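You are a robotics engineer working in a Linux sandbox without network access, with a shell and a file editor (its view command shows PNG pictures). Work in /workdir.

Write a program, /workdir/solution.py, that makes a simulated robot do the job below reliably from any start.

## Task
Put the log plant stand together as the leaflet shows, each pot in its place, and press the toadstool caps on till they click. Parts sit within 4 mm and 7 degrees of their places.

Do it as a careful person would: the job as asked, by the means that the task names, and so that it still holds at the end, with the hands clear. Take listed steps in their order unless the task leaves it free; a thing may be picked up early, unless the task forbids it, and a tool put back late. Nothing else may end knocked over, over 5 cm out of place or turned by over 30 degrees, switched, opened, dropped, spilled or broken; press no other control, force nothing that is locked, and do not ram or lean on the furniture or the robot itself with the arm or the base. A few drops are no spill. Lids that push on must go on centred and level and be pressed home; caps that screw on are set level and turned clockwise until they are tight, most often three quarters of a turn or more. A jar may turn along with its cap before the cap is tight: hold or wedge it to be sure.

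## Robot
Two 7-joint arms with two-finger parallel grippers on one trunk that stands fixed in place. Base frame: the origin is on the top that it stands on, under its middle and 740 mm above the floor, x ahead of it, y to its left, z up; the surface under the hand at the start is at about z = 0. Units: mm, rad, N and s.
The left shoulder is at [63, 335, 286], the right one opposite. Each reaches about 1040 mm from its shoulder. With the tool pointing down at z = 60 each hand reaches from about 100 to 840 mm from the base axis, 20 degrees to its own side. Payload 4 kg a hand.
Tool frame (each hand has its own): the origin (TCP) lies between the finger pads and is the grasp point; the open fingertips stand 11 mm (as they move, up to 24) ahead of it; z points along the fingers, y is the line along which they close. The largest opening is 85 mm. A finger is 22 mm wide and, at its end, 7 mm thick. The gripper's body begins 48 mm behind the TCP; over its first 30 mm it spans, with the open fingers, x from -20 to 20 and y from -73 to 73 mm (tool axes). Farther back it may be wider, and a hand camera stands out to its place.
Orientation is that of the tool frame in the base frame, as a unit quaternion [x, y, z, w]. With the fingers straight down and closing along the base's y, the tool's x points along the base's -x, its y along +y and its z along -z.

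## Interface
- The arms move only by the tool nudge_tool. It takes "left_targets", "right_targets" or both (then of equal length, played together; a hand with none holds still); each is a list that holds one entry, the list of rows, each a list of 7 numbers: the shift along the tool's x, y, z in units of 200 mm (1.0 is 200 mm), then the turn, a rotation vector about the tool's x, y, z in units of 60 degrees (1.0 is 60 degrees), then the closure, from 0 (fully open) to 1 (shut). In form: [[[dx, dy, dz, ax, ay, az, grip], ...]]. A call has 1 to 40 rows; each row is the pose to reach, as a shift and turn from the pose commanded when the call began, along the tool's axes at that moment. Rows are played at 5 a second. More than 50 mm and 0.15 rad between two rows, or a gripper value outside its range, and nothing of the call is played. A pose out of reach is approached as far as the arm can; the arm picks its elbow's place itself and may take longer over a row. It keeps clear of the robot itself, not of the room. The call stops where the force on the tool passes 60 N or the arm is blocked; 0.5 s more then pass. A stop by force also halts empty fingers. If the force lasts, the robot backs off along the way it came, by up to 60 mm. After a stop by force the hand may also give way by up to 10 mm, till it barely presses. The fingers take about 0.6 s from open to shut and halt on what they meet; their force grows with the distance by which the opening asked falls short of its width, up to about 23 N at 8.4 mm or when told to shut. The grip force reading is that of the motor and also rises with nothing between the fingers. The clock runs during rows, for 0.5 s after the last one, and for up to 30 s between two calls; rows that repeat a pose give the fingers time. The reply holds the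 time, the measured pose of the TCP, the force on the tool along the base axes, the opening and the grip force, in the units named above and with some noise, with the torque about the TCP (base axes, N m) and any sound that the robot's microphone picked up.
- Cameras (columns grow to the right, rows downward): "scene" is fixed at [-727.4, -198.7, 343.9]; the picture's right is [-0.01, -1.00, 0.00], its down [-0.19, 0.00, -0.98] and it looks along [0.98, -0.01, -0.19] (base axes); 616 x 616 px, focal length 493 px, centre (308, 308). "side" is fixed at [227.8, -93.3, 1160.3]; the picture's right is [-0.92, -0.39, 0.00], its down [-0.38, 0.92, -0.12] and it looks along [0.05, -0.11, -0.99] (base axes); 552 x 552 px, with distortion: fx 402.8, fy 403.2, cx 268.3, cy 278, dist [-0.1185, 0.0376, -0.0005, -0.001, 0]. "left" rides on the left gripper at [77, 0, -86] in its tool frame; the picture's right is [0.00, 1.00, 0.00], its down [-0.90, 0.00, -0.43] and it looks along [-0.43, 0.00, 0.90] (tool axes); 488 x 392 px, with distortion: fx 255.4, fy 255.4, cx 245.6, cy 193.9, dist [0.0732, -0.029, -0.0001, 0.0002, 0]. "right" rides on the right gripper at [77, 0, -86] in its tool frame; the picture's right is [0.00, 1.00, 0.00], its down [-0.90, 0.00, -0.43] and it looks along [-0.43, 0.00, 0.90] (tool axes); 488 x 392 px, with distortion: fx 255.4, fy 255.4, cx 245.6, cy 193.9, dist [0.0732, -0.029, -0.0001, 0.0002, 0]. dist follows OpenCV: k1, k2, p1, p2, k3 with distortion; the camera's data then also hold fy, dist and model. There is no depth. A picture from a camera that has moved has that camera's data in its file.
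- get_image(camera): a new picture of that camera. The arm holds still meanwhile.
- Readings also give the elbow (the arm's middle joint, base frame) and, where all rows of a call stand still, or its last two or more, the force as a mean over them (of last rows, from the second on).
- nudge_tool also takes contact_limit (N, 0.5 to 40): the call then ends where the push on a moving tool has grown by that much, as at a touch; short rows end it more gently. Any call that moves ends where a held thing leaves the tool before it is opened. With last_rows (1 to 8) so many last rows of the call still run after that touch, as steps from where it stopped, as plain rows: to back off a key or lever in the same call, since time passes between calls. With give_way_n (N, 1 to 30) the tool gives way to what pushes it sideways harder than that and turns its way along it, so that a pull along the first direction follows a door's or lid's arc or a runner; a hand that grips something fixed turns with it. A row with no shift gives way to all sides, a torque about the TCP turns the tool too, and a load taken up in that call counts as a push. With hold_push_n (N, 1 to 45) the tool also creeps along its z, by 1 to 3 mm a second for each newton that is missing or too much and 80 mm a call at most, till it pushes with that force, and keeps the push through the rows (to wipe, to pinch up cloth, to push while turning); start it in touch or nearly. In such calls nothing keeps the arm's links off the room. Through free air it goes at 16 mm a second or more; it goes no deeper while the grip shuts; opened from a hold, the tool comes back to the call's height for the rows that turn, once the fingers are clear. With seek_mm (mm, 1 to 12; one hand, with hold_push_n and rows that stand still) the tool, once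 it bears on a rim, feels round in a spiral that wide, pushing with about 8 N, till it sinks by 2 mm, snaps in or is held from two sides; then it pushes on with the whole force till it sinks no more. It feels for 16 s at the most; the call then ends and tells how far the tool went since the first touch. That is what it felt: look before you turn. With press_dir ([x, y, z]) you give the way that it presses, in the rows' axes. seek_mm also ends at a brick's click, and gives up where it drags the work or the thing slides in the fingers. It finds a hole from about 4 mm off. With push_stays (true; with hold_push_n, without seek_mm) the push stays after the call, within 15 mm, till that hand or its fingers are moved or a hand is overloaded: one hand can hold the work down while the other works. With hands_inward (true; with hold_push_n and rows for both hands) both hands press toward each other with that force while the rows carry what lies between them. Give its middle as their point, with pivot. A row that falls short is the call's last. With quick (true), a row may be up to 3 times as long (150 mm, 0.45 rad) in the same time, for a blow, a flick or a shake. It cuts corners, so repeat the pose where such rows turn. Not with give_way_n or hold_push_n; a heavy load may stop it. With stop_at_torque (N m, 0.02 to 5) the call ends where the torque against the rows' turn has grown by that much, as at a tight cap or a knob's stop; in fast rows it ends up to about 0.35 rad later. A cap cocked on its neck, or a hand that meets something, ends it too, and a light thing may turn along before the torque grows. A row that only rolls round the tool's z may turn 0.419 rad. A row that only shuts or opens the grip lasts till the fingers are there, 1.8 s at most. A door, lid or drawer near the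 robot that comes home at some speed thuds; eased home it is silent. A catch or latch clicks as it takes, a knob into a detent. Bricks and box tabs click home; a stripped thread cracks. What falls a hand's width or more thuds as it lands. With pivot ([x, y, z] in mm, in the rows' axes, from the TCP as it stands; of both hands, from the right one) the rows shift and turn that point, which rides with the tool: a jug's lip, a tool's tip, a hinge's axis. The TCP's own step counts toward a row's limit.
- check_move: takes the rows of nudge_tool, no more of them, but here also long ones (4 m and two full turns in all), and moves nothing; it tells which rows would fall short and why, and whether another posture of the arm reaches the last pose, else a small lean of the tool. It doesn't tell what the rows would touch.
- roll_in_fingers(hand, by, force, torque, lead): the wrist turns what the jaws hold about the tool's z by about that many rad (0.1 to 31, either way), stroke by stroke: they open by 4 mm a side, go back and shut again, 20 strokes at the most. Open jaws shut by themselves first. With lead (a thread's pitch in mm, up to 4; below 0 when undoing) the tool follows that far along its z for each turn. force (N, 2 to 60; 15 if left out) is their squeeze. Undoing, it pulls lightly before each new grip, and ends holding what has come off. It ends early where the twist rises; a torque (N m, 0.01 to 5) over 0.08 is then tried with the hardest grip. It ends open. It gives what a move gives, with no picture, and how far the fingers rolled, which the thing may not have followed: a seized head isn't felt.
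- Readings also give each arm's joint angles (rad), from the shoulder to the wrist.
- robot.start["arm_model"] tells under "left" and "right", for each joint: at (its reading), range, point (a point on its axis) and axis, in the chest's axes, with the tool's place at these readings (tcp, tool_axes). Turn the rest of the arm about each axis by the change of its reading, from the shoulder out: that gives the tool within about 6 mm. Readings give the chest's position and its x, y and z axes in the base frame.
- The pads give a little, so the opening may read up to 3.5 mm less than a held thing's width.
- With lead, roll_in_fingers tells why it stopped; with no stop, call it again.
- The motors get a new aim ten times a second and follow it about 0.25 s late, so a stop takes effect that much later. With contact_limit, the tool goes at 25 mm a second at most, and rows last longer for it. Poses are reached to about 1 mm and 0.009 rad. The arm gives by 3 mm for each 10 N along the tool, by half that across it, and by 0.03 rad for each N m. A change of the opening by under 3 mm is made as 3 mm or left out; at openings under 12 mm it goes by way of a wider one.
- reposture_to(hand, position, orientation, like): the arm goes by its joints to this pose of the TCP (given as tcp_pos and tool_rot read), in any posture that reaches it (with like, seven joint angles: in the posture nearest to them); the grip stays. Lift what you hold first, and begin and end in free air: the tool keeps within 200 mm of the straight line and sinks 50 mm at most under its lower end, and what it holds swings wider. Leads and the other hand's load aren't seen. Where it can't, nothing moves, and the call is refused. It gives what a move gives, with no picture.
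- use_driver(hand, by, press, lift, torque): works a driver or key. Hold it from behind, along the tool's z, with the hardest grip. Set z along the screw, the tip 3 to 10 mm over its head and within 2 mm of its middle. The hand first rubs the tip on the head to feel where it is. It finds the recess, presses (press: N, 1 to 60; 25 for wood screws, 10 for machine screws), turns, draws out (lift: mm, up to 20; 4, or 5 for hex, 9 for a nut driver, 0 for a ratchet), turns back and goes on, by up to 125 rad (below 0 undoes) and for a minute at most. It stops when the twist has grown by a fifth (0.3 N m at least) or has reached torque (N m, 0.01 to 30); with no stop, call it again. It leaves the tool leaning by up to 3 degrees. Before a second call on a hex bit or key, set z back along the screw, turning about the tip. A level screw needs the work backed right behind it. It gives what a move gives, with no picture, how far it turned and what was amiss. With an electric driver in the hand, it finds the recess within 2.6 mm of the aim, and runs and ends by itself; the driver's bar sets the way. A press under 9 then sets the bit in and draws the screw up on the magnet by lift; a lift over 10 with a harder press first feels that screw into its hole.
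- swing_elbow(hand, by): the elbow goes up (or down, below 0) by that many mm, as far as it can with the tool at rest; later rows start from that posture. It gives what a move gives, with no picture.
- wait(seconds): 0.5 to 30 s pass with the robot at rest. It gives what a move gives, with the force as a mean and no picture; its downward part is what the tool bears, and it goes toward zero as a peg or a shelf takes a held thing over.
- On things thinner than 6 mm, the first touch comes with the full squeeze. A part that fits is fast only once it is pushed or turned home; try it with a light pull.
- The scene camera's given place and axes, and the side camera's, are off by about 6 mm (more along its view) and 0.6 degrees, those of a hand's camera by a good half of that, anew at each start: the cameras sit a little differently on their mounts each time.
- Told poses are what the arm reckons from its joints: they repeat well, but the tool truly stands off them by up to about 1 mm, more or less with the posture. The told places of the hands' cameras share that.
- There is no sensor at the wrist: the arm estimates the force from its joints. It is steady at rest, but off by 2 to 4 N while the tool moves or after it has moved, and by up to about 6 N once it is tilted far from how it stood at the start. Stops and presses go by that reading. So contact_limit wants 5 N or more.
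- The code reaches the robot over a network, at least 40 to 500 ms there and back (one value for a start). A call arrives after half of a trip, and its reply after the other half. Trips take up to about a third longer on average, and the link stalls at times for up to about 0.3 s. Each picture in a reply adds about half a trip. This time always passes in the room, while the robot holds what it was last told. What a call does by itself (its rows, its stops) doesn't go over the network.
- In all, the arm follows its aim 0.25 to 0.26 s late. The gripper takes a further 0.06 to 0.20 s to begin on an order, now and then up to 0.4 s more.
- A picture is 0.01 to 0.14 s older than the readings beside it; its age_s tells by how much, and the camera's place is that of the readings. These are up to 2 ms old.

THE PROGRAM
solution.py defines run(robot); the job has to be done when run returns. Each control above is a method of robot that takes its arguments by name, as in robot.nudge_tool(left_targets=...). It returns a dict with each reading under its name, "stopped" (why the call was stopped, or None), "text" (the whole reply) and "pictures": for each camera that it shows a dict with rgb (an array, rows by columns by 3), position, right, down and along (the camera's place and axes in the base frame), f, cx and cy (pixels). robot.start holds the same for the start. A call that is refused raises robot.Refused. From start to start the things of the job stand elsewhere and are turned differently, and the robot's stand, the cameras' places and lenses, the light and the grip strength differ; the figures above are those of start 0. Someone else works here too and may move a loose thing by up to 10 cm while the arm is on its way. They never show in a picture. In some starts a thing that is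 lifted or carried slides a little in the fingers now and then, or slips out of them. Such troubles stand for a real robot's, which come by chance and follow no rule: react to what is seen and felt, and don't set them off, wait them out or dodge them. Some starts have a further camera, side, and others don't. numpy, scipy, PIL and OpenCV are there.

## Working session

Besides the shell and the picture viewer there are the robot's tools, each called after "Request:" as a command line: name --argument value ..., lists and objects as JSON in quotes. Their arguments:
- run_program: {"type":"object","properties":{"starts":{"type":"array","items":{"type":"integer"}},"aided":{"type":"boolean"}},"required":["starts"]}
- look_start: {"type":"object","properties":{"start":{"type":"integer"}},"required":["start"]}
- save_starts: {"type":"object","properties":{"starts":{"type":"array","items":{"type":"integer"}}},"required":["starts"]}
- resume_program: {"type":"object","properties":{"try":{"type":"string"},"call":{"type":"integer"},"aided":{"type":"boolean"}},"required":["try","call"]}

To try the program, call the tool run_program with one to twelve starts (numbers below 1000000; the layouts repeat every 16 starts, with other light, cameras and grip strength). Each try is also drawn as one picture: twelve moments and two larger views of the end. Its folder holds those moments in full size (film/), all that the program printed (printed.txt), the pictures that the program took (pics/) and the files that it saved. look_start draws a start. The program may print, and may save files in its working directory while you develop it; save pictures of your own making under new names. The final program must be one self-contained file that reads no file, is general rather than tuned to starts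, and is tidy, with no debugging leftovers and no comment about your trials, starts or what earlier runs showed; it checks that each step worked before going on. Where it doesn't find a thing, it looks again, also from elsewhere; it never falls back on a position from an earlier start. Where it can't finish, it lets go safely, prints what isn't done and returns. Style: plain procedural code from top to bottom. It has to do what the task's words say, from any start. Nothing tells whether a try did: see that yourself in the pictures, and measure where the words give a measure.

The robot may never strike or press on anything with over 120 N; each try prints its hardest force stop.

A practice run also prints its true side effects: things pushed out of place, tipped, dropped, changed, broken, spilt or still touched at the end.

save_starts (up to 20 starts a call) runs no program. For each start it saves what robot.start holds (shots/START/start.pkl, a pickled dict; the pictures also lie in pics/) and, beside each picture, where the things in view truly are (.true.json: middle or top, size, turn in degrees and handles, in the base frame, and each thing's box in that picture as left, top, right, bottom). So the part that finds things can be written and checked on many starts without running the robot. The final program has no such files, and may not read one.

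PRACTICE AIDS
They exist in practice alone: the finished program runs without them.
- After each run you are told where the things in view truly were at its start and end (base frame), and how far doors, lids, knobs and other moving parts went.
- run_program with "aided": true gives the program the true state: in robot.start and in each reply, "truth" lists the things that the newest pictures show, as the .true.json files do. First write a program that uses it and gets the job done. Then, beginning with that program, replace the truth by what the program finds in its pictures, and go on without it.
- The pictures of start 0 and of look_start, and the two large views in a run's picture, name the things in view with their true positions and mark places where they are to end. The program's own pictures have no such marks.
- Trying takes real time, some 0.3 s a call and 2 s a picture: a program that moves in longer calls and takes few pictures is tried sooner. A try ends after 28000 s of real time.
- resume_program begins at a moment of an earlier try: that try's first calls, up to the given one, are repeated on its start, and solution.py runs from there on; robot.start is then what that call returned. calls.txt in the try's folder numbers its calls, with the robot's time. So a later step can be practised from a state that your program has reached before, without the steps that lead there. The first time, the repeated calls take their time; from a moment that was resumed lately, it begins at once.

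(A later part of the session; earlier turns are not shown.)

```bash
cd /workdir && cat src/p0_head.py src/p1_arm.py
```

```text
"""Puts the log plant stand together as its leaflet shows.

The hand cameras find the leaflet, the slab and the loose parts. Each part is then fetched by the hand that
reaches it best, measured in the fingers, felt onto its peg, pressed home and checked. Units: mm, rad, N.
"""
from types import SimpleNamespace

import cv2
import numpy as np
from scipy.interpolate import CubicSpline
from scipy.sparse.csgraph import dijkstra
from scipy.spatial.transform import Rotation

HANDS = ("left", "right")
UP = np.array([0.0, 0.0, 1.0])
YAWS = np.radians(np.arange(0, 360, 15))
TILTS = np.radians([0, 15, -15, 30, -30])
BODY_MARGIN = 6
TRAVEL_MARGIN = 22
JOINT_WEIGHTS = np.array([1, 1.2, 0.8, 1, 0.6, 0.7, 0.4])

# In the tool's frame: where the camera sits, and the middle of the view that the fingers leave free.
CAMERA_AT = np.array([77.0, 0.0, -86.0])
FREE_SIGHT = np.array([-0.2, 0.0, 0.98])


def log_profile(height):
    return [(18.5, 0, "tan"), (16.7, height + 0.4, "bark"), (6, height + 0.4, "tan"), (6, height + 8.3, "tan"),
            (0, height + 8.3, "tan")]


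def pot_profile(colour):
    return [(16, 0, colour), (20, 25, colour), (22, 26, colour), (22, 38, colour), (18.8, 38, colour),
            (18.5, 36.5, "soil"), (11, 37, "soil"), (15, 44, "leaf"), (8, 48, "leaf"), (0, 49, "leaf")]


# The kit. A profile runs from the middle of a part's foot to its top: radius, height and colour up to there.
# width is what the jaws read on the part, and grip is how high above its foot the fingertips end.
SHAPES = {
    "stalk": dict(radius=11, height=44, width=21, grip=3, rests=[97], profile=[
        (10.2, 0, "cream"), (11.2, 6, "cream"), (10, 13, "cream"), (8, 24, "cream"), (7.4, 36.4, "cream"),
        (3.5, 36.4, "cream"), (3.5, 43.6, "cream"), (0, 43.6, "cream")]),
    "cap": dict(radius=19.5, height=20, width=38, grip=1, rests=[180], profile=[
        (17, 0, "cream"), (19.8, 3.7, "red"), (19, 7.5, "red"), (17, 12, "red"), (13.4, 16.3, "red"), (8.6, 19, "red"),
        (0, 20, "red")]),
    "short log": dict(radius=18.5, height=49, width=35, grip=14, rests=[91], profile=log_profile(40)),
    "medium log": dict(radius=18.5, height=84, width=35, grip=45, rests=[91], profile=log_profile(75)),
    "tall log": dict(radius=18.5, height=119, width=35, grip=80, rests=[91], profile=log_profile(110)),
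    "saucer": dict(radius=29.5, height=22, width=57.5, grip=3, rests=[90, 180], profile=[
        (29, 0, "tan"), (28.7, 22.4, "bark"), (20, 22.4, "tan"), (18.5, 14, "tan"), (0, 14, "tan")]),
    "blue pot": dict(radius=22.5, height=50, width=43.5, grip=22, rests=[80], profile=pot_profile("blue")),
    "white pot": dict(radius=22.5, height=50, width=43.5, grip=22, rests=[80], profile=pot_profile("white")),
    "orange pot": dict(radius=22.5, height=50, width=43.5, grip=22, rests=[80], profile=pot_profile("orange")),
}

# The slab in its own frame: where its pale wood meets the bark (every 10 degrees), its leaf and its pegs.
SLAB_RADII = [111.6, 113.7, 111.7, 105.5, 98.9, 93.9, 90.9, 87.7, 83.9, 82.6, 84.6, 89.2, 94.1, 98.0, 102.4, 107.9,
              113.0, 115.3, 112.5, 107.9, 103.7, 100.0, 95.6, 90.4, 86.2, 84.4, 84.2, 84.0, 83.0, 83.2, 86.2, 88.4,
              93.6, 98.1, 101.7, 107.1]
SLAB_LEAF = (32, -67)
SLAB_TOP = 27.0
PEGS = {"left": (-85.7, -25.5), "right": (70.3, -43.8), "short": (-4.6, -44.2), "medium": (48.2, 30.6), "tall": (-45.1, 38.1)}

# The leaflet's drawings, by which it is told: middle and half sizes across and up its sloping face, and darkness.
DRAWINGS = [(-150, 196, 46, 25, 1), (-48, 189, 46, 25, 0.5), (51, 186, 46, 25, 0.5), (152, 175, 46, 25, 0.5),
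            (146, 212, 9, 26, 1), (-151, 38, 39, 22, 0.55), (-158, 78, 10, 30, 0.7), (-49, 37, 37, 20, 0.5),
            (-55, 78, 9, 30, 0.7), (51, 48, 46, 25, 1), (44, 92, 13, 38, 1.2), (75, 80, 10, 20, 1),
            (152, 70, 44, 34, 1.1), (-70, 292, 130, 12, 0.6)]

# Colours as against the table top: hue in degrees, the range of saturation and that of log brightness.
COLOURS = {
    "tan": (61, 0.25, 0.55, -0.9, 1), "bark": (54, 0.25, 0.55, -3, -0.85), "red": (30, 0.65, 1.8, -3, 1),
    "cream": (69, 0.095, 0.18, -1, 1), "blue": (-115, 0.12, 0.8, -3, 1), "orange": (41, 0.3, 0.78, -3, 1),
    "white": (75, -0.03, 0.08, -1.1, 1), "soil": (95, 0, 0.3, -3, -0.9), "leaf": (145, 0.22, 0.6, -3, 1),
    "moss": (115, 0.3, 0.9, -3, 1),
}

# The leaflet's steps in their order: the part, the peg over which it goes, and its foot's height there.
STEPS = [
    ("stalk", "left", 27), ("stalk", "right", 27),
    ("cap", "left", 63), ("cap", "right", 63),
    ("short log", "short", 27), ("medium log", "medium", 27), ("tall log", "tall", 27),
    ("saucer", "short", 67), ("saucer", "medium", 102), ("saucer", "tall", 137),
    ("blue pot", "short", 81), ("white pot", "medium", 116), ("orange pot", "tall", 151),
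]


# ---------------------------------------------------------------- geometry

def unit(v):
    return v / np.maximum(np.linalg.norm(v, axis=-1, keepdims=True), 1e-9)


def about_z(angle):
    return Rotation.from_rotvec(np.multiply.outer(angle, UP)).as_matrix()


def tool_down(yaw, tilt=0.0):
    """The tool's axes, fingers down, turned by yaw and leant by tilt about the line of closing."""
    lean = Rotation.from_rotvec(np.multiply.outer(tilt, [0.0, 1.0, 0.0])).as_matrix()
    return about_z(yaw) @ np.diag([-1.0, 1.0, -1.0]) @ lean


def on_table(pose, xy, z=0.0):
    """Points given in the frame of a thing that stands at pose (x, y, yaw), in the base frame."""
    xy = np.asarray(xy, float)
    c, s = np.cos(pose[2]), np.sin(pose[2])
    x, y = pose[0] + c * xy[..., 0] - s * xy[..., 1], pose[1] + s * xy[..., 0] + c * xy[..., 1]
    return np.stack([x, y, np.broadcast_to(z, x.shape)], -1)


def in_frame(pose, points):
    return (points - [pose[0], pose[1], 0.0]) @ about_z(pose[2])


def tip_ahead(gap):
    """How far the fingertips stand ahead of the TCP at this opening."""
    return min(24.0, 11 + np.sqrt(57.15 ** 2 - (gap / 2 - 5) ** 2) - 43.1)


# ---------------------------------------------------------------- the arms' kinematics

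def make_arm(start, hand):
    model = start["arm_model"][hand]
    origin, chest = np.array(start["chest position"]), np.array(start["chest axes"]).T
    axes = unit(np.array(model["axis"]) @ chest.T)
    cross = np.array([np.cross(np.eye(3), a) for a in axes])
    arm = SimpleNamespace(
        hand=hand, at=np.array(model["at"]), low=np.array(model["range"])[:, 0], high=np.array(model["range"])[:, 1],
        points=np.array(model["point"]) @ chest.T + origin, axes=axes, cross=cross, cross2=cross @ cross,
        tcp=chest @ model["tcp"] + origin, tool=Rotation.from_matrix(chest @ np.array(model["tool_axes"]).T).as_matrix(),
        closure=0.0, gap=85.0, held=None, mount=np.zeros(6))
    tcp, tool, points, axes = (a[0] for a in forward(arm, np.zeros(7)))
    arm.signs = np.sign([axes[j, 1 if j % 2 else 2] for j in range(7)])
    arm.stretched = tool
    arm.shoulder = np.array([*points[0, :2], points[1, 2]])
    arm.lengths = np.diff([points[1, 2], points[3, 2], points[5, 2], tcp[2]])
    return arm


def forward(arm, q):
    """For each row of joint angles: the TCP, the tool's axes, and a point on each joint and its axis."""
    turn = np.atleast_2d(q) - arm.at
    n = len(turn)
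    rot, shift = np.tile(np.eye(3), (n, 1, 1)), np.zeros((n, 3))
    points, axes = np.empty((n, 7, 3)), np.empty((n, 7, 3))
    for j in range(7):
        points[:, j], axes[:, j] = rot @ arm.points[j] + shift, rot @ arm.axes[j]
        angle = turn[:, j, None, None]
        rot = rot @ (np.eye(3) + np.sin(angle) * arm.cross[j] + (1 - np.cos(angle)) * arm.cross2[j])
        shift = points[:, j] - rot @ arm.points[j]
    return rot @ arm.tcp + shift, rot @ arm.tool, points, axes


def follow(arm, q, position, tool, rounds=4):
    """The joint angles with which the arm gets from q to a pose nearby, and whether it gets there."""
    q = np.array(np.atleast_2d(q), float)
    for _ in range(rounds):
        tcp, rot, points, axes = forward(arm, q)
        miss = np.hstack([(position - tcp) / 300, Rotation.from_matrix(tool @ rot.transpose(0, 2, 1)).as_rotvec()])
        jac = np.concatenate([np.cross(axes, tcp[:, None] - points) / 300, axes], 2)
        step = (jac @ np.linalg.solve(jac.transpose(0, 2, 1) @ jac + 1e-4 * np.eye(6), miss[..., None]))[..., 0]
        q += step / np.maximum(1, np.abs(step).max(1, keepdims=True) / 0.4)
    return q, np.linalg.norm(miss, axis=1) < 0.003


def joint_room(arm, q):
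    return np.minimum(q - arm.low, arm.high - q).min(-1)


def postures(arm, positions, tools, swivels=np.radians([0, -20, 20, -40, 40, -62, 62])):
    """Postures for these poses, with the elbow swung to several places; gives them and their poses' numbers."""
    upper, fore, hand = arm.lengths
    which = np.repeat(np.arange(len(positions)), len(swivels))
    swivel = np.tile(swivels, len(positions))[:, None]
    line = positions[which] - hand * tools[which, :, 2] - arm.shoulder
    span = np.linalg.norm(line, axis=1, keepdims=True)
    near = (span[:, 0] > 235) & (span[:, 0] < upper + fore - 8)
    which, swivel, line, span = which[near], swivel[near], unit(line[near]), span[near]
    if not len(which):
        return np.zeros((0, 7)), which
    above = unit(UP - line * line[:, 2:])
    along = (upper ** 2 - fore ** 2 + span ** 2) / (2 * span)
    elbow = along * line + np.sqrt(upper ** 2 - along ** 2) * (np.cos(swivel) * above + np.sin(swivel) * np.cross(line, above))
    z, onward = unit(elbow), unit(line * span - elbow)
    bend = arm.signs[3] * np.arccos(np.sum(z * onward, 1))
    y = arm.signs[3] * unit(np.cross(z, onward))
    upper_axes = np.stack([np.cross(y, z), y, z], -1)
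    fore_axes = upper_axes @ Rotation.from_rotvec(np.outer(bend, [0, 1, 0])).as_matrix()
    wrist_axes = fore_axes.transpose(0, 2, 1) @ tools[which] @ arm.stretched.T
    q = np.column_stack([zyz_angles(upper_axes), bend, zyz_angles(wrist_axes)])
    for j in (0, 4):
        twin = q.copy()
        twin[:, j:j + 3] = twin[:, j:j + 3] * [1, -1, 1] + [np.pi, 0, np.pi]
        q, which = np.vstack([q, twin]), np.tile(which, 2)
    q, reached = follow(arm, q * arm.signs, positions[which], tools[which], 5)
    q = (q + np.pi) % (2 * np.pi) - np.pi
    good = reached & (joint_room(arm, q) > 0.06)
    return q[good], which[good]


def zyz_angles(rot):
    return np.column_stack([np.arctan2(rot[:, 1, 2], rot[:, 0, 2]), np.arccos(np.clip(rot[:, 2, 2], -1, 1)),
                            np.arctan2(rot[:, 2, 1], -rot[:, 2, 0])])


# ---------------------------------------------------------------- clearances

def hand_balls(gap, held=None):
    """Balls (x, y, z, radius, in the tool's frame) that fill the hand and what it holds."""
    tip, y = tip_ahead(gap), gap / 2
    side = [(x, y + 3.5, tip - back, 4) for x in (-7, 0, 7) for back in (4, 12)]
    side += [(x, y + 7, tip - back, 7) for x in (-5, 5) for back in (22, 34)]
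    for x in (-5, 5):
        side += [(x, y + 17, tip - 52, 16), (x, y / 2 + 36, tip / 2 - 69, 16), (x, 46 + y / 4, -86, 16)]
    side += [(0, 14, -71, 23), (58, 28, -152, 21)]
    balls = side + [(x, -y, z, r) for x, y, z, r in side]
    balls += [(0, 0, -105, 42), (0, 0, -137, 42), (0, 0, -175, 45), (0, 0, -215, 45),
              (85, 0, -97, 21), (52, 0, -108, 13), (62, 0, -152, 21)]
    if held is not None:
        shape = SHAPES[held.kind]
        size = min(shape["radius"], shape["height"] / 2)
        ring = [np.zeros(3)] if size == shape["radius"] else circle(held.axis, shape["radius"] - size, 8)
        for z in np.linspace(size, shape["height"] - size, int(shape["height"] / size)):
            balls += [(*(held.foot + z * held.axis + out), size) for out in ring]
    return np.array(balls, float)


def circle(axis, radius, count):
    a = unit(np.cross(axis, [1.0, 0.0, 0.0] if abs(axis[0]) < 0.7 else [0.0, 1.0, 0.0]))
    angles = np.arange(count)[:, None] * 2 * np.pi / count
    return radius * (np.cos(angles) * a + np.sin(angles) * np.cross(axis, a))


def link_balls(points):
    """Centres and radii of the balls that fill an arm from its shoulder to its wrist."""
    shoulder, elbow, wrist, flange = points[:, 1], points[:, 3], points[:, 5], points[:, 6]
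    centres = [shoulder + t * (elbow - shoulder) for t in np.linspace(0, 1, 8)]
    centres += [elbow + t * (wrist - elbow) for t in np.linspace(0, 1, 7)[1:]] + [wrist + 0.3 * (flange - wrist)]
    return np.stack(centres, 1), np.array([72, 66, 56, 52, 52, 56, 66, 72, 66, 54, 48, 48, 58, 64, 56.0])


def to_cylinder(points, foot, axis, radius, height):
    offset = points - foot
    along = offset @ axis
    out = np.sqrt(np.maximum(np.sum(offset * offset, -1) - along ** 2, 0)) - radius
    over = np.maximum(along - height, -along)
    return np.hypot(np.maximum(out, 0), np.maximum(over, 0)) + np.minimum(np.maximum(out, over), 0)


def to_box(points, low, high):
    out = np.maximum(np.array(low) - points, points - np.array(high))
    return np.linalg.norm(np.maximum(out, 0), axis=-1) + np.minimum(out.max(-1), 0)


def to_mast(points):
    return np.minimum.reduce([
        to_cylinder(points, np.zeros(3), UP, 50, 72), to_box(points, (-122, -30, 70), (74, 30, 97)),
        to_cylinder(points, np.array([-5.0, 0, 95]), unit(np.array([-0.25, 0, 1])), 19, 800),
        to_box(points, (-270, -70, 810), (-110, 70, 970))])


def to_leaflet(job, points):
    x, y, z = np.moveaxis(in_frame(job.leaflet, points), -1, 0)
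    return np.hypot(np.maximum(np.abs(x) - 211, 0), np.maximum(np.maximum(0.5 * z - 0.866 * (y + 101), z - 267), -1e-9))


def to_slab(job, points):
    x, y, z = np.moveaxis(in_frame(job.slab, points), -1, 0)
    out = (np.hypot(x / 121, y / 92) - 1) * 92
    return np.hypot(np.maximum(out, 0), np.maximum(z - SLAB_TOP, 0)) + np.minimum(np.maximum(out, z - SLAB_TOP), 0)


def to_room(job, points):
    """How far these points are from the wall, the leaflet and the mast."""
    wall = -in_frame(job.wall, points)[..., 1]
    return np.minimum.reduce([wall, to_leaflet(job, points), to_mast(points)])


def to_work(job, points, but=()):
    """How far these points are from the table top and from the things that stand on it."""
    gap = points[..., 2] - job.unseen_height
    low = points[..., 2] < 290
    near = points[low]
    gaps = [gap[low]]
    if job.slab is not None and not any(b is job.slab for b in but):
        gaps.append(to_slab(job, near))
        for peg in PEGS.values():
            gaps.append(to_cylinder(near, on_table(job.slab, peg, SLAB_TOP), UP, 6, 15))
    for part in job.parts:
        if part.foot is not None and not any(part is b for b in but):
            shape = SHAPES[part.kind]
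            gaps.append(to_cylinder(near, part.foot, part.axis, shape["radius"], shape["height"]))
    gap[low] = np.minimum.reduce(gaps)
    return gap


def hand_clearance(job, positions, tools, balls, but=(), table=True):
    """The least distance between the hand and its surroundings at each of these poses."""
    centres = positions[:, None] + balls[:, :3] @ tools.transpose(0, 2, 1)
    work = to_work(job, centres, but)
    if not table:
        work = np.where(work < centres[..., 2] - job.unseen_height, work, np.inf)
    robot = np.minimum.reduce([to_cylinder(centres, arm.shoulder * [1, 1, 0], UP, 52, 290) for arm in job.arms.values()])
    return (np.minimum(work, np.minimum(robot, to_room(job, centres)) - BODY_MARGIN) - balls[:, 3]).min(1)


def arm_balls(arm, q, balls):
    """Centres and radii of the links' balls, followed by those of the hand's larger balls."""
    tcp, tool, points, _ = forward(arm, q)
    links, radii = link_balls(points)
    big = balls[balls[:, 3] > 9]
    return np.concatenate([links, tcp[:, None] + big[:, :3] @ tool.transpose(0, 2, 1)], 1), np.append(radii, big[:, 3])


def other_arm(job, arm):
    return job.arms[HANDS[arm.hand == "left"]]


def arms_apart(arm, q, balls, other):
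    return ball_gap(*arm_balls(arm, q, balls), *arm_balls(other, other.q, hand_balls(other.gap, other.held)))


def arm_clearance(job, arm, q, balls, alone=False):
    """The least distance of the arm's links from the room, and of arm and hand from the rest of the robot.

    With alone, the other arm counts only up to its shoulder, as it can make way."""
    centres, radii = arm_balls(arm, q, balls)
    links = centres[:, :15]
    room = (np.minimum(to_room(job, links), links[..., 2] - 130) - radii[:15]).min(1) - 12
    own = ball_gap(centres[:, 13:], radii[13:], centres[:, :4], radii[:4]) - BODY_MARGIN
    other = other_arm(job, arm)
    if alone:
        across = ball_gap(centres, radii, other.shoulder + [[[0, 0, 0], [0, 0, 120], [0, 0, 240]]], np.array([85, 85, 70]))
    else:
        across = arms_apart(arm, q, balls, other)
    return np.minimum.reduce([room, own, across - 20])


def ball_gap(centres, radii, others, other_radii):
    square = np.sum(centres ** 2, -1)[..., None] + np.sum(others ** 2, -1)[:, None] - 2 * centres @ others.transpose(0, 2, 1)
    return (np.sqrt(np.maximum(square, 0)) - radii[:, None] - other_radii).min((1, 2))


def clearance(job, arm, q, balls, alone=False):
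    tcp, tool, _, _ = forward(arm, q)
    return np.minimum(hand_clearance(job, tcp, tool, balls), arm_clearance(job, arm, q, balls, alone))
```

```bash
cd /workdir && cat src/p2_move.py src/p3a_view.py
```

```text
# ---------------------------------------------------------------- moving

class Setback(Exception):
    """A step did not go as planned; the text says how."""


def take_readings(job, reply):
    for hand, arm in job.arms.items():
        arm.q = np.array(reply[hand + "_joint angles"])
        arm.position = np.array(reply[hand + "_tcp_pos"])
        arm.rot = Rotation.from_quat(reply[hand + "_tool_rot"]).as_matrix()
        arm.force = np.array(reply[hand + "_ft_force"])
        arm.gap = reply[hand + "_finger_gap"]
    return reply


def rows_to(arm, position, tool, closure, step=40.0):
    shift = arm.aim_rot.T @ (position - arm.aim)
    turn = Rotation.from_matrix(arm.aim_rot.T @ tool).as_rotvec()
    count = int(min(40, np.ceil(max(1, np.linalg.norm(shift) / step, np.linalg.norm(turn) / 0.12))))
    return [[*map(float, np.append(shift / 200, turn / np.radians(60)) * k / count), closure] for k in range(1, count + 1)]


def slide(job, arm, position=None, tool=None, closure=None, step=40.0, dwell=0, **options):
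    """Moves the tool in a straight line. With options the robot may end it elsewhere."""
    position = arm.aim if position is None else position
    tool = arm.aim_rot if tool is None else tool
    arm.closure = arm.closure if closure is None else float(closure)
    rows = rows_to(arm, position, tool, arm.closure, step)
    rows += [rows[-1]] * min(dwell, 40 - len(rows))
    reply = take_readings(job, job.robot.nudge_tool(**{arm.hand + "_targets": [rows]}, **options))
    ended_elsewhere = reply["stopped"] or "out of reach" in reply["text"] or "hold_push_n" in options
    arm.aim, arm.aim_rot = (arm.position, arm.rot) if ended_elsewhere else (position, tool)
    return reply


def closure_for(gap):
    return float(np.clip(1 - gap / 85, 0, 1))


def between(a, b, step):
    return a + np.linspace(0, 1, 3 + int(np.abs(b - a).sum() / step))[:, None] * (b - a)


def find_path(job, arm, goal, alone=False):
    """Postures from the present one to the goal, between which the arm can go straight by its joints."""
    balls = hand_balls(arm.gap, arm.held)
    ends = np.array([arm.q, goal])
    end_gaps = np.minimum(clearance(job, arm, ends, balls, alone), TRAVEL_MARGIN)
    if end_gaps[1] < -3:
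        return None
    least_down = min(0.72, *(-forward(arm, ends)[1][:, 2, 2] - 0.05))

    def free(q):
        from_ends = np.abs(q[:, None] - ends).max(-1)
        needed = np.minimum((end_gaps - 3 + 50 * from_ends).min(1), TRAVEL_MARGIN)
        return (clearance(job, arm, q, balls, alone) >= needed) & (-forward(arm, q)[1][:, 2, 2] >= least_down)

    def way_free(a, b):
        q = between(a, b, 0.06)
        return free(q[2::4]).all() and free(q).all()

    if way_free(*ends):
        return [goal]
    tcp, tool, _, _ = forward(arm, ends)
    lifted, nodes = ends, [ends]
    for lift in (40, 80, 130, 190):
        lifted, reached = follow(arm, lifted, tcp + lift * UP, tool)
        nodes.append(lifted[reached])
    for spread in (0.2, 0.45, 0.8):
        high = np.vstack(nodes[:5])
        a, b = high[job.random.integers(len(high), size=(2, 250))]
        nodes.append(a + job.random.random((250, 1)) * (b - a) + job.random.normal(0, spread, (250, 7)))
        nodes[-1] = nodes[-1][joint_room(arm, nodes[-1]) > 0.1]
        nodes[-1] = nodes[-1][free(nodes[-1])][:50]
        q = np.vstack([ends] + [n[(joint_room(arm, n) > 0.05) & free(n)] for n in nodes[1:] if len(n)])
        length = np.linalg.norm((q[:, None] - q) * JOINT_WEIGHTS, axis=-1)
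        length = length ** 1.15 + 0.15
        checked = set()
        for _ in range(250):
            total, before = dijkstra(length, indices=0, return_predecessors=True)
            if not np.isfinite(total[1]):
                break
            path = [1]
            while path[-1] != 0:
                path.append(before[path[-1]])
            for i, j in zip(path, path[1:]):
                if (i, j) not in checked and not way_free(q[i], q[j]):
                    length[i, j] = length[j, i] = 0
                    break
                checked.add((i, j))
            else:
                return list(q[path[-2::-1]])
    return None


def travel(job, arm, goal, then=()):
    """Takes the arm to a posture. The other arm first makes way for that and for the postures that follow."""
    path = find_path(job, arm, goal, alone=True)
    if path is None:
        raise Setback("no free way for the %s arm" % arm.hand)
    way = np.vstack([between(a, b, 0.5) for a, b in zip([arm.q] + path, path)] + list(then))
    make_way(job, arm, way)
    if (arms_apart(arm, way, hand_balls(arm.gap, arm.held), other_arm(job, arm)) < 55).any():
        path = find_path(job, arm, goal)
    if path is None:
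        raise Setback("the other arm is in the way of the %s one" % arm.hand)
    run_path(job, arm, path)


def run_path(job, arm, path):
    last = arm.q
    for corner in path:
        for t in np.linspace(0, 1, 2 + int(np.abs(corner - last).max() / 0.7))[1:]:
            q = last + t * (corner - last)
            tcp, tool = (a[0] for a in forward(arm, q)[:2])
            try:
                reply = job.robot.reposture_to(hand=arm.hand, position=tcp.tolist(), like=q.tolist(),
                                               orientation=Rotation.from_matrix(tool).as_quat().tolist())
            except job.robot.Refused as refusal:
                raise Setback("the %s arm can't go there: %s" % (arm.hand, refusal))
            take_readings(job, reply)
            arm.aim, arm.aim_rot = (arm.position, arm.rot) if reply["stopped"] else (tcp, tool)
            if reply["stopped"]:
                raise Setback(reply["stopped"])
        last = corner


def joint_distance(a, b):
    return np.linalg.norm((a - b) * JOINT_WEIGHTS, axis=-1)


def make_way(job, arm, way):
    """Moves the idle arm aside if it would hamper the other in these postures."""
    idle = other_arm(job, arm)
    busy, radii = arm_balls(arm, way, hand_balls(arm.gap, arm.held))
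    balls = hand_balls(idle.gap, idle.held)

    def room_left(q):
        centres = arm_balls(idle, q, balls)
        return np.min([ball_gap(*centres, one[None], radii) for one in busy], 0)

    now = room_left(idle.q)[0]
    if now > 65:
        return
    side, yaw, reach = (a.ravel() for a in np.meshgrid(np.radians(np.arange(0, 360, 20)), YAWS[::6], [260, 380]))
    positions = idle.shoulder * [1, 1, 0] + np.column_stack([reach * np.cos(side), reach * np.sin(side), 0 * side + 380])
    q = postures(idle, positions, tool_down(side + yaw, 0 * yaw), np.radians([0, -30, 30]))[0]
    q = q[np.argsort(joint_distance(q, idle.q))][:900]
    q = q[(clearance(job, idle, q, balls) > TRAVEL_MARGIN) & (joint_room(idle, q) > 0.25)]
    gaps = room_left(q)
    cost = joint_distance(q, idle.q) - np.minimum(gaps, 160) / 50 + np.maximum(70 - gaps, 0) / 4
    for i in np.argsort(cost)[:12:3]:
        path = find_path(job, idle, q[i]) if gaps[i] > now + 5 else None
        if path is not None:
            return run_path(job, idle, path)


def is_holding(arm):
    return abs(arm.gap - SHAPES[arm.held.kind]["width"]) < 6


def look_from(job, arms, spots, tools, heights):
    """Brings a hand's camera to the handiest of these views: of a spot, from a height, with the tool so turned."""
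    sights = tools @ FREE_SIGHT
    eyes = spots + sights * ((heights - spots[..., 2]) / sights[:, 2])[:, None]
    options = []
    for arm in arms:
        q, _ = postures(arm, eyes - tools @ CAMERA_AT, tools)
        q = q[np.argsort(joint_distance(q, arm.q))][:400]
        if len(q):
            gaps = clearance(job, arm, q, hand_balls(arm.gap, arm.held), alone=True)
            cost = joint_distance(q, arm.q) + 3 * np.maximum(0.3 - joint_room(arm, q), 0) - np.minimum(gaps, 40) / 40
            options += [(cost[i], arm, q[i]) for i in np.flatnonzero(gaps > 15)]
    for _, arm, goal in sorted(options, key=lambda option: option[0])[:12:4]:
        try:
            travel(job, arm, goal)
            return arm
        except Setback:
            if arm.held is not None:
                raise
    return None


# ---------------------------------------------------------------- pictures

def make_view(picture):
    view = SimpleNamespace(
        rgb=picture["rgb"].astype(np.float32), told_eye=np.array(picture["position"], float),
        told_axes=np.column_stack([picture["right"], picture["down"], picture["along"]]),
        focal=np.array([picture["f"], picture.get("fy") or picture["f"]]), centre=np.array([picture["cx"], picture["cy"]]),
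        dist=np.zeros(5) if picture.get("dist") is None else np.array(picture["dist"]))
    return remount(view, np.zeros(6))


def remount(view, mount):
    """Corrects the camera's told place by a shift and a turn along its own axes."""
    view.eye = view.told_eye + view.told_axes @ mount[:3]
    view.axes = view.told_axes @ Rotation.from_rotvec(mount[3:]).as_matrix()
    return view


def project(view, points):
    """The pixels that show these points; points behind the camera land outside the picture."""
    seen = (points - view.eye) @ view.axes
    depth = np.maximum(seen[..., 2], np.hypot(seen[..., 0], seen[..., 1]) / 1.5 + 1e-6)
    x, y = seen[..., 0] / depth, seen[..., 1] / depth
    k1, k2, p1, p2, k3 = view.dist
    r2 = x * x + y * y
    gain = 1 + r2 * (k1 + r2 * (k2 + r2 * k3))
    return np.stack([x * gain + 2 * p1 * x * y + p2 * (r2 + 2 * x * x),
                     y * gain + 2 * p2 * x * y + p1 * (r2 + 2 * y * y)], -1) * view.focal + view.centre


def pick(image, pixels):
    """The image's values between its pixels; zero outside of it."""
    flat = pixels.reshape(-1, 2).astype(np.float32)
    padded = np.vstack([flat, np.zeros((-len(flat) % 256 or 256, 2), np.float32)]).reshape(-1, 256, 2)
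    values = cv2.remap(image, padded, None, cv2.INTER_LINEAR)
    return values.reshape(-1, *image.shape[2:])[:len(flat)].reshape(pixels.shape[:-1] + image.shape[2:])


def table_colour(views):
    """The colour that the table top has in this camera: the commonest light, nearly grey one."""
    rgb = np.vstack([cv2.GaussianBlur(view.rgb, (0, 0), 1.5)[::4, ::4].reshape(-1, 3) for view in views])
    chroma = chroma_of(rgb) / (rgb.mean(1, keepdims=True) + 8)
    light = (rgb.mean(1) > 0.6 * np.percentile(rgb.mean(1), 90)) & (np.abs(chroma - [0.05, 0.1]).max(1) < 0.17)
    middle = np.median(chroma[light], 0)
    return np.median(rgb[light & (np.abs(chroma - middle).max(1) < 0.06)], 0)


def chroma_of(rgb):
    return np.stack([rgb[..., 0] - rgb[..., 1], (rgb[..., 0] + rgb[..., 1]) / 2 - rgb[..., 2]], -1)


def develop(view, white):
    """Adds maps to a view: how well each pixel fits each colour (-1 to 1), its edges, and its woody warmth."""
    rgb = cv2.GaussianBlur(view.rgb, (0, 0), 0.8) / np.float32(white)
    light, chroma = rgb.mean(-1) + 0.06, chroma_of(rgb)
    red, yellow = np.moveaxis(chroma / light[..., None], -1, 0)
    level = np.log(light)
    view.colours = np.empty((len(COLOURS), *light.shape), np.float32)
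    for i, (name, (hue, least, most, darkest, brightest)) in enumerate(COLOURS.items()):
        c, s = np.float32(np.cos(np.radians(hue))), np.float32(np.sin(np.radians(hue)))
        along, across = red * c + yellow * s, yellow * c - red * s
        nearest = np.clip(along, least, most)
        spread = 0.012 + 0.005 / light + (0.25 if name in ("leaf", "moss", "soil") else 0.08) * np.abs(nearest)
        off = (np.hypot(along - nearest, across) / spread) ** 2 + ((level - np.clip(level, darkest, brightest)) / 0.4) ** 2
        view.colours[i] = (1.2 if name == "white" else 2) * np.exp(-off / 2) - 1
    layers = np.dstack([light, 2.5 * chroma])
    local = cv2.GaussianBlur(light, (0, 0), 3)[..., None] * 8
    gx, gy = cv2.Sobel(layers, -1, 1, 0) / local, cv2.Sobel(layers, -1, 0, 1) / local
    tensor = np.dstack([(gx * gx).sum(-1), (gx * gy).sum(-1), (gy * gy).sum(-1)])
    view.edges = tensor / (cv2.GaussianBlur(np.sqrt(tensor[..., 0] + tensor[..., 2]), (0, 0), 4)[..., None] + 0.03) ** 2
    view.warmth = rgb[..., 0] - rgb[..., 2]
    return view


def blot(view, mask, points):
    """Clears the mask where the body that these points span shows."""
    if ((points - view.eye) @ view.axes[:, 2]).max() > 5:
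        cv2.fillConvexPoly(mask, cv2.convexHull(np.int32(np.round(project(view, points)))), 0)


def blot_balls(view, mask, centres, radii):
    for centre, radius in zip(centres, radii):
        span = np.linalg.norm(centre - view.eye)
        sight = (centre - view.eye) / span
        if span > radius + 5 and sight @ view.axes[:, 2] > 0.62 - radius / span:
            blot(view, mask, centre + circle(sight, radius * span / np.sqrt(span ** 2 - radius ** 2), 12))


def hull_of(part, margin=0.0):
    shape = SHAPES[part.kind]
    rim = part.foot + circle(part.axis, shape["radius"] + margin, 14)
    return np.vstack([rim, rim + shape["height"] * part.axis])


def mask_robot(job, view):
    """Notes which pixels are free of the arms, of what they hold and of the mast."""
    view.free = np.ones(view.rgb.shape[:2], np.float32)
    for arm in job.arms.values():
        balls = hand_balls(arm.gap, arm.held)
        centres, radii = link_balls(forward(arm, arm.q)[2])
        blot_balls(view, view.free, centres[0], radii - 4)
        blot_balls(view, view.free, arm.shoulder * [1, 1, 0] + np.arange(30, 290, 40)[:, None] * UP, [50] * 7)
        blot_balls(view, view.free, arm.position + balls[:, :3] @ arm.rot.T, balls[:, 3] + 3)
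    blot(view, view.free, np.vstack([50 * ring(14), 50 * ring(14) + 72 * UP]))
    blot(view, view.free, np.array([(x, y, z) for x in (-120, 72) for y in (-28, 28) for z in (72, 95.0)]))
    rise = np.arange(0, 760, 20)[:, None]
    blot_balls(view, view.free, [-5, 0, 95] + rise * [-0.25, 0, 1], [22] * len(rise))


def mask_of(job, view, behind=None):
    """The pixels that are free of the robot, the leaflet and the known parts; or only of those in front of a part."""
    mask = view.free.copy()
    face = [(x, y, z) for x in np.linspace(-218, 218, 9) for y, z in ((-106, 0), (-28, 136), (52, 272), (100, 0))]
    if behind is None:
        blot(view, mask, on_table(job.leaflet, np.array(face)[:, :2], np.array(face)[:, 2]))
    for part in job.parts:
        if behind is None or np.linalg.norm(middle_of(part) - view.eye) < np.linalg.norm(middle_of(behind) - view.eye) - 1:
            blot(view, mask, hull_of(part, 1.0))
    return mask
```

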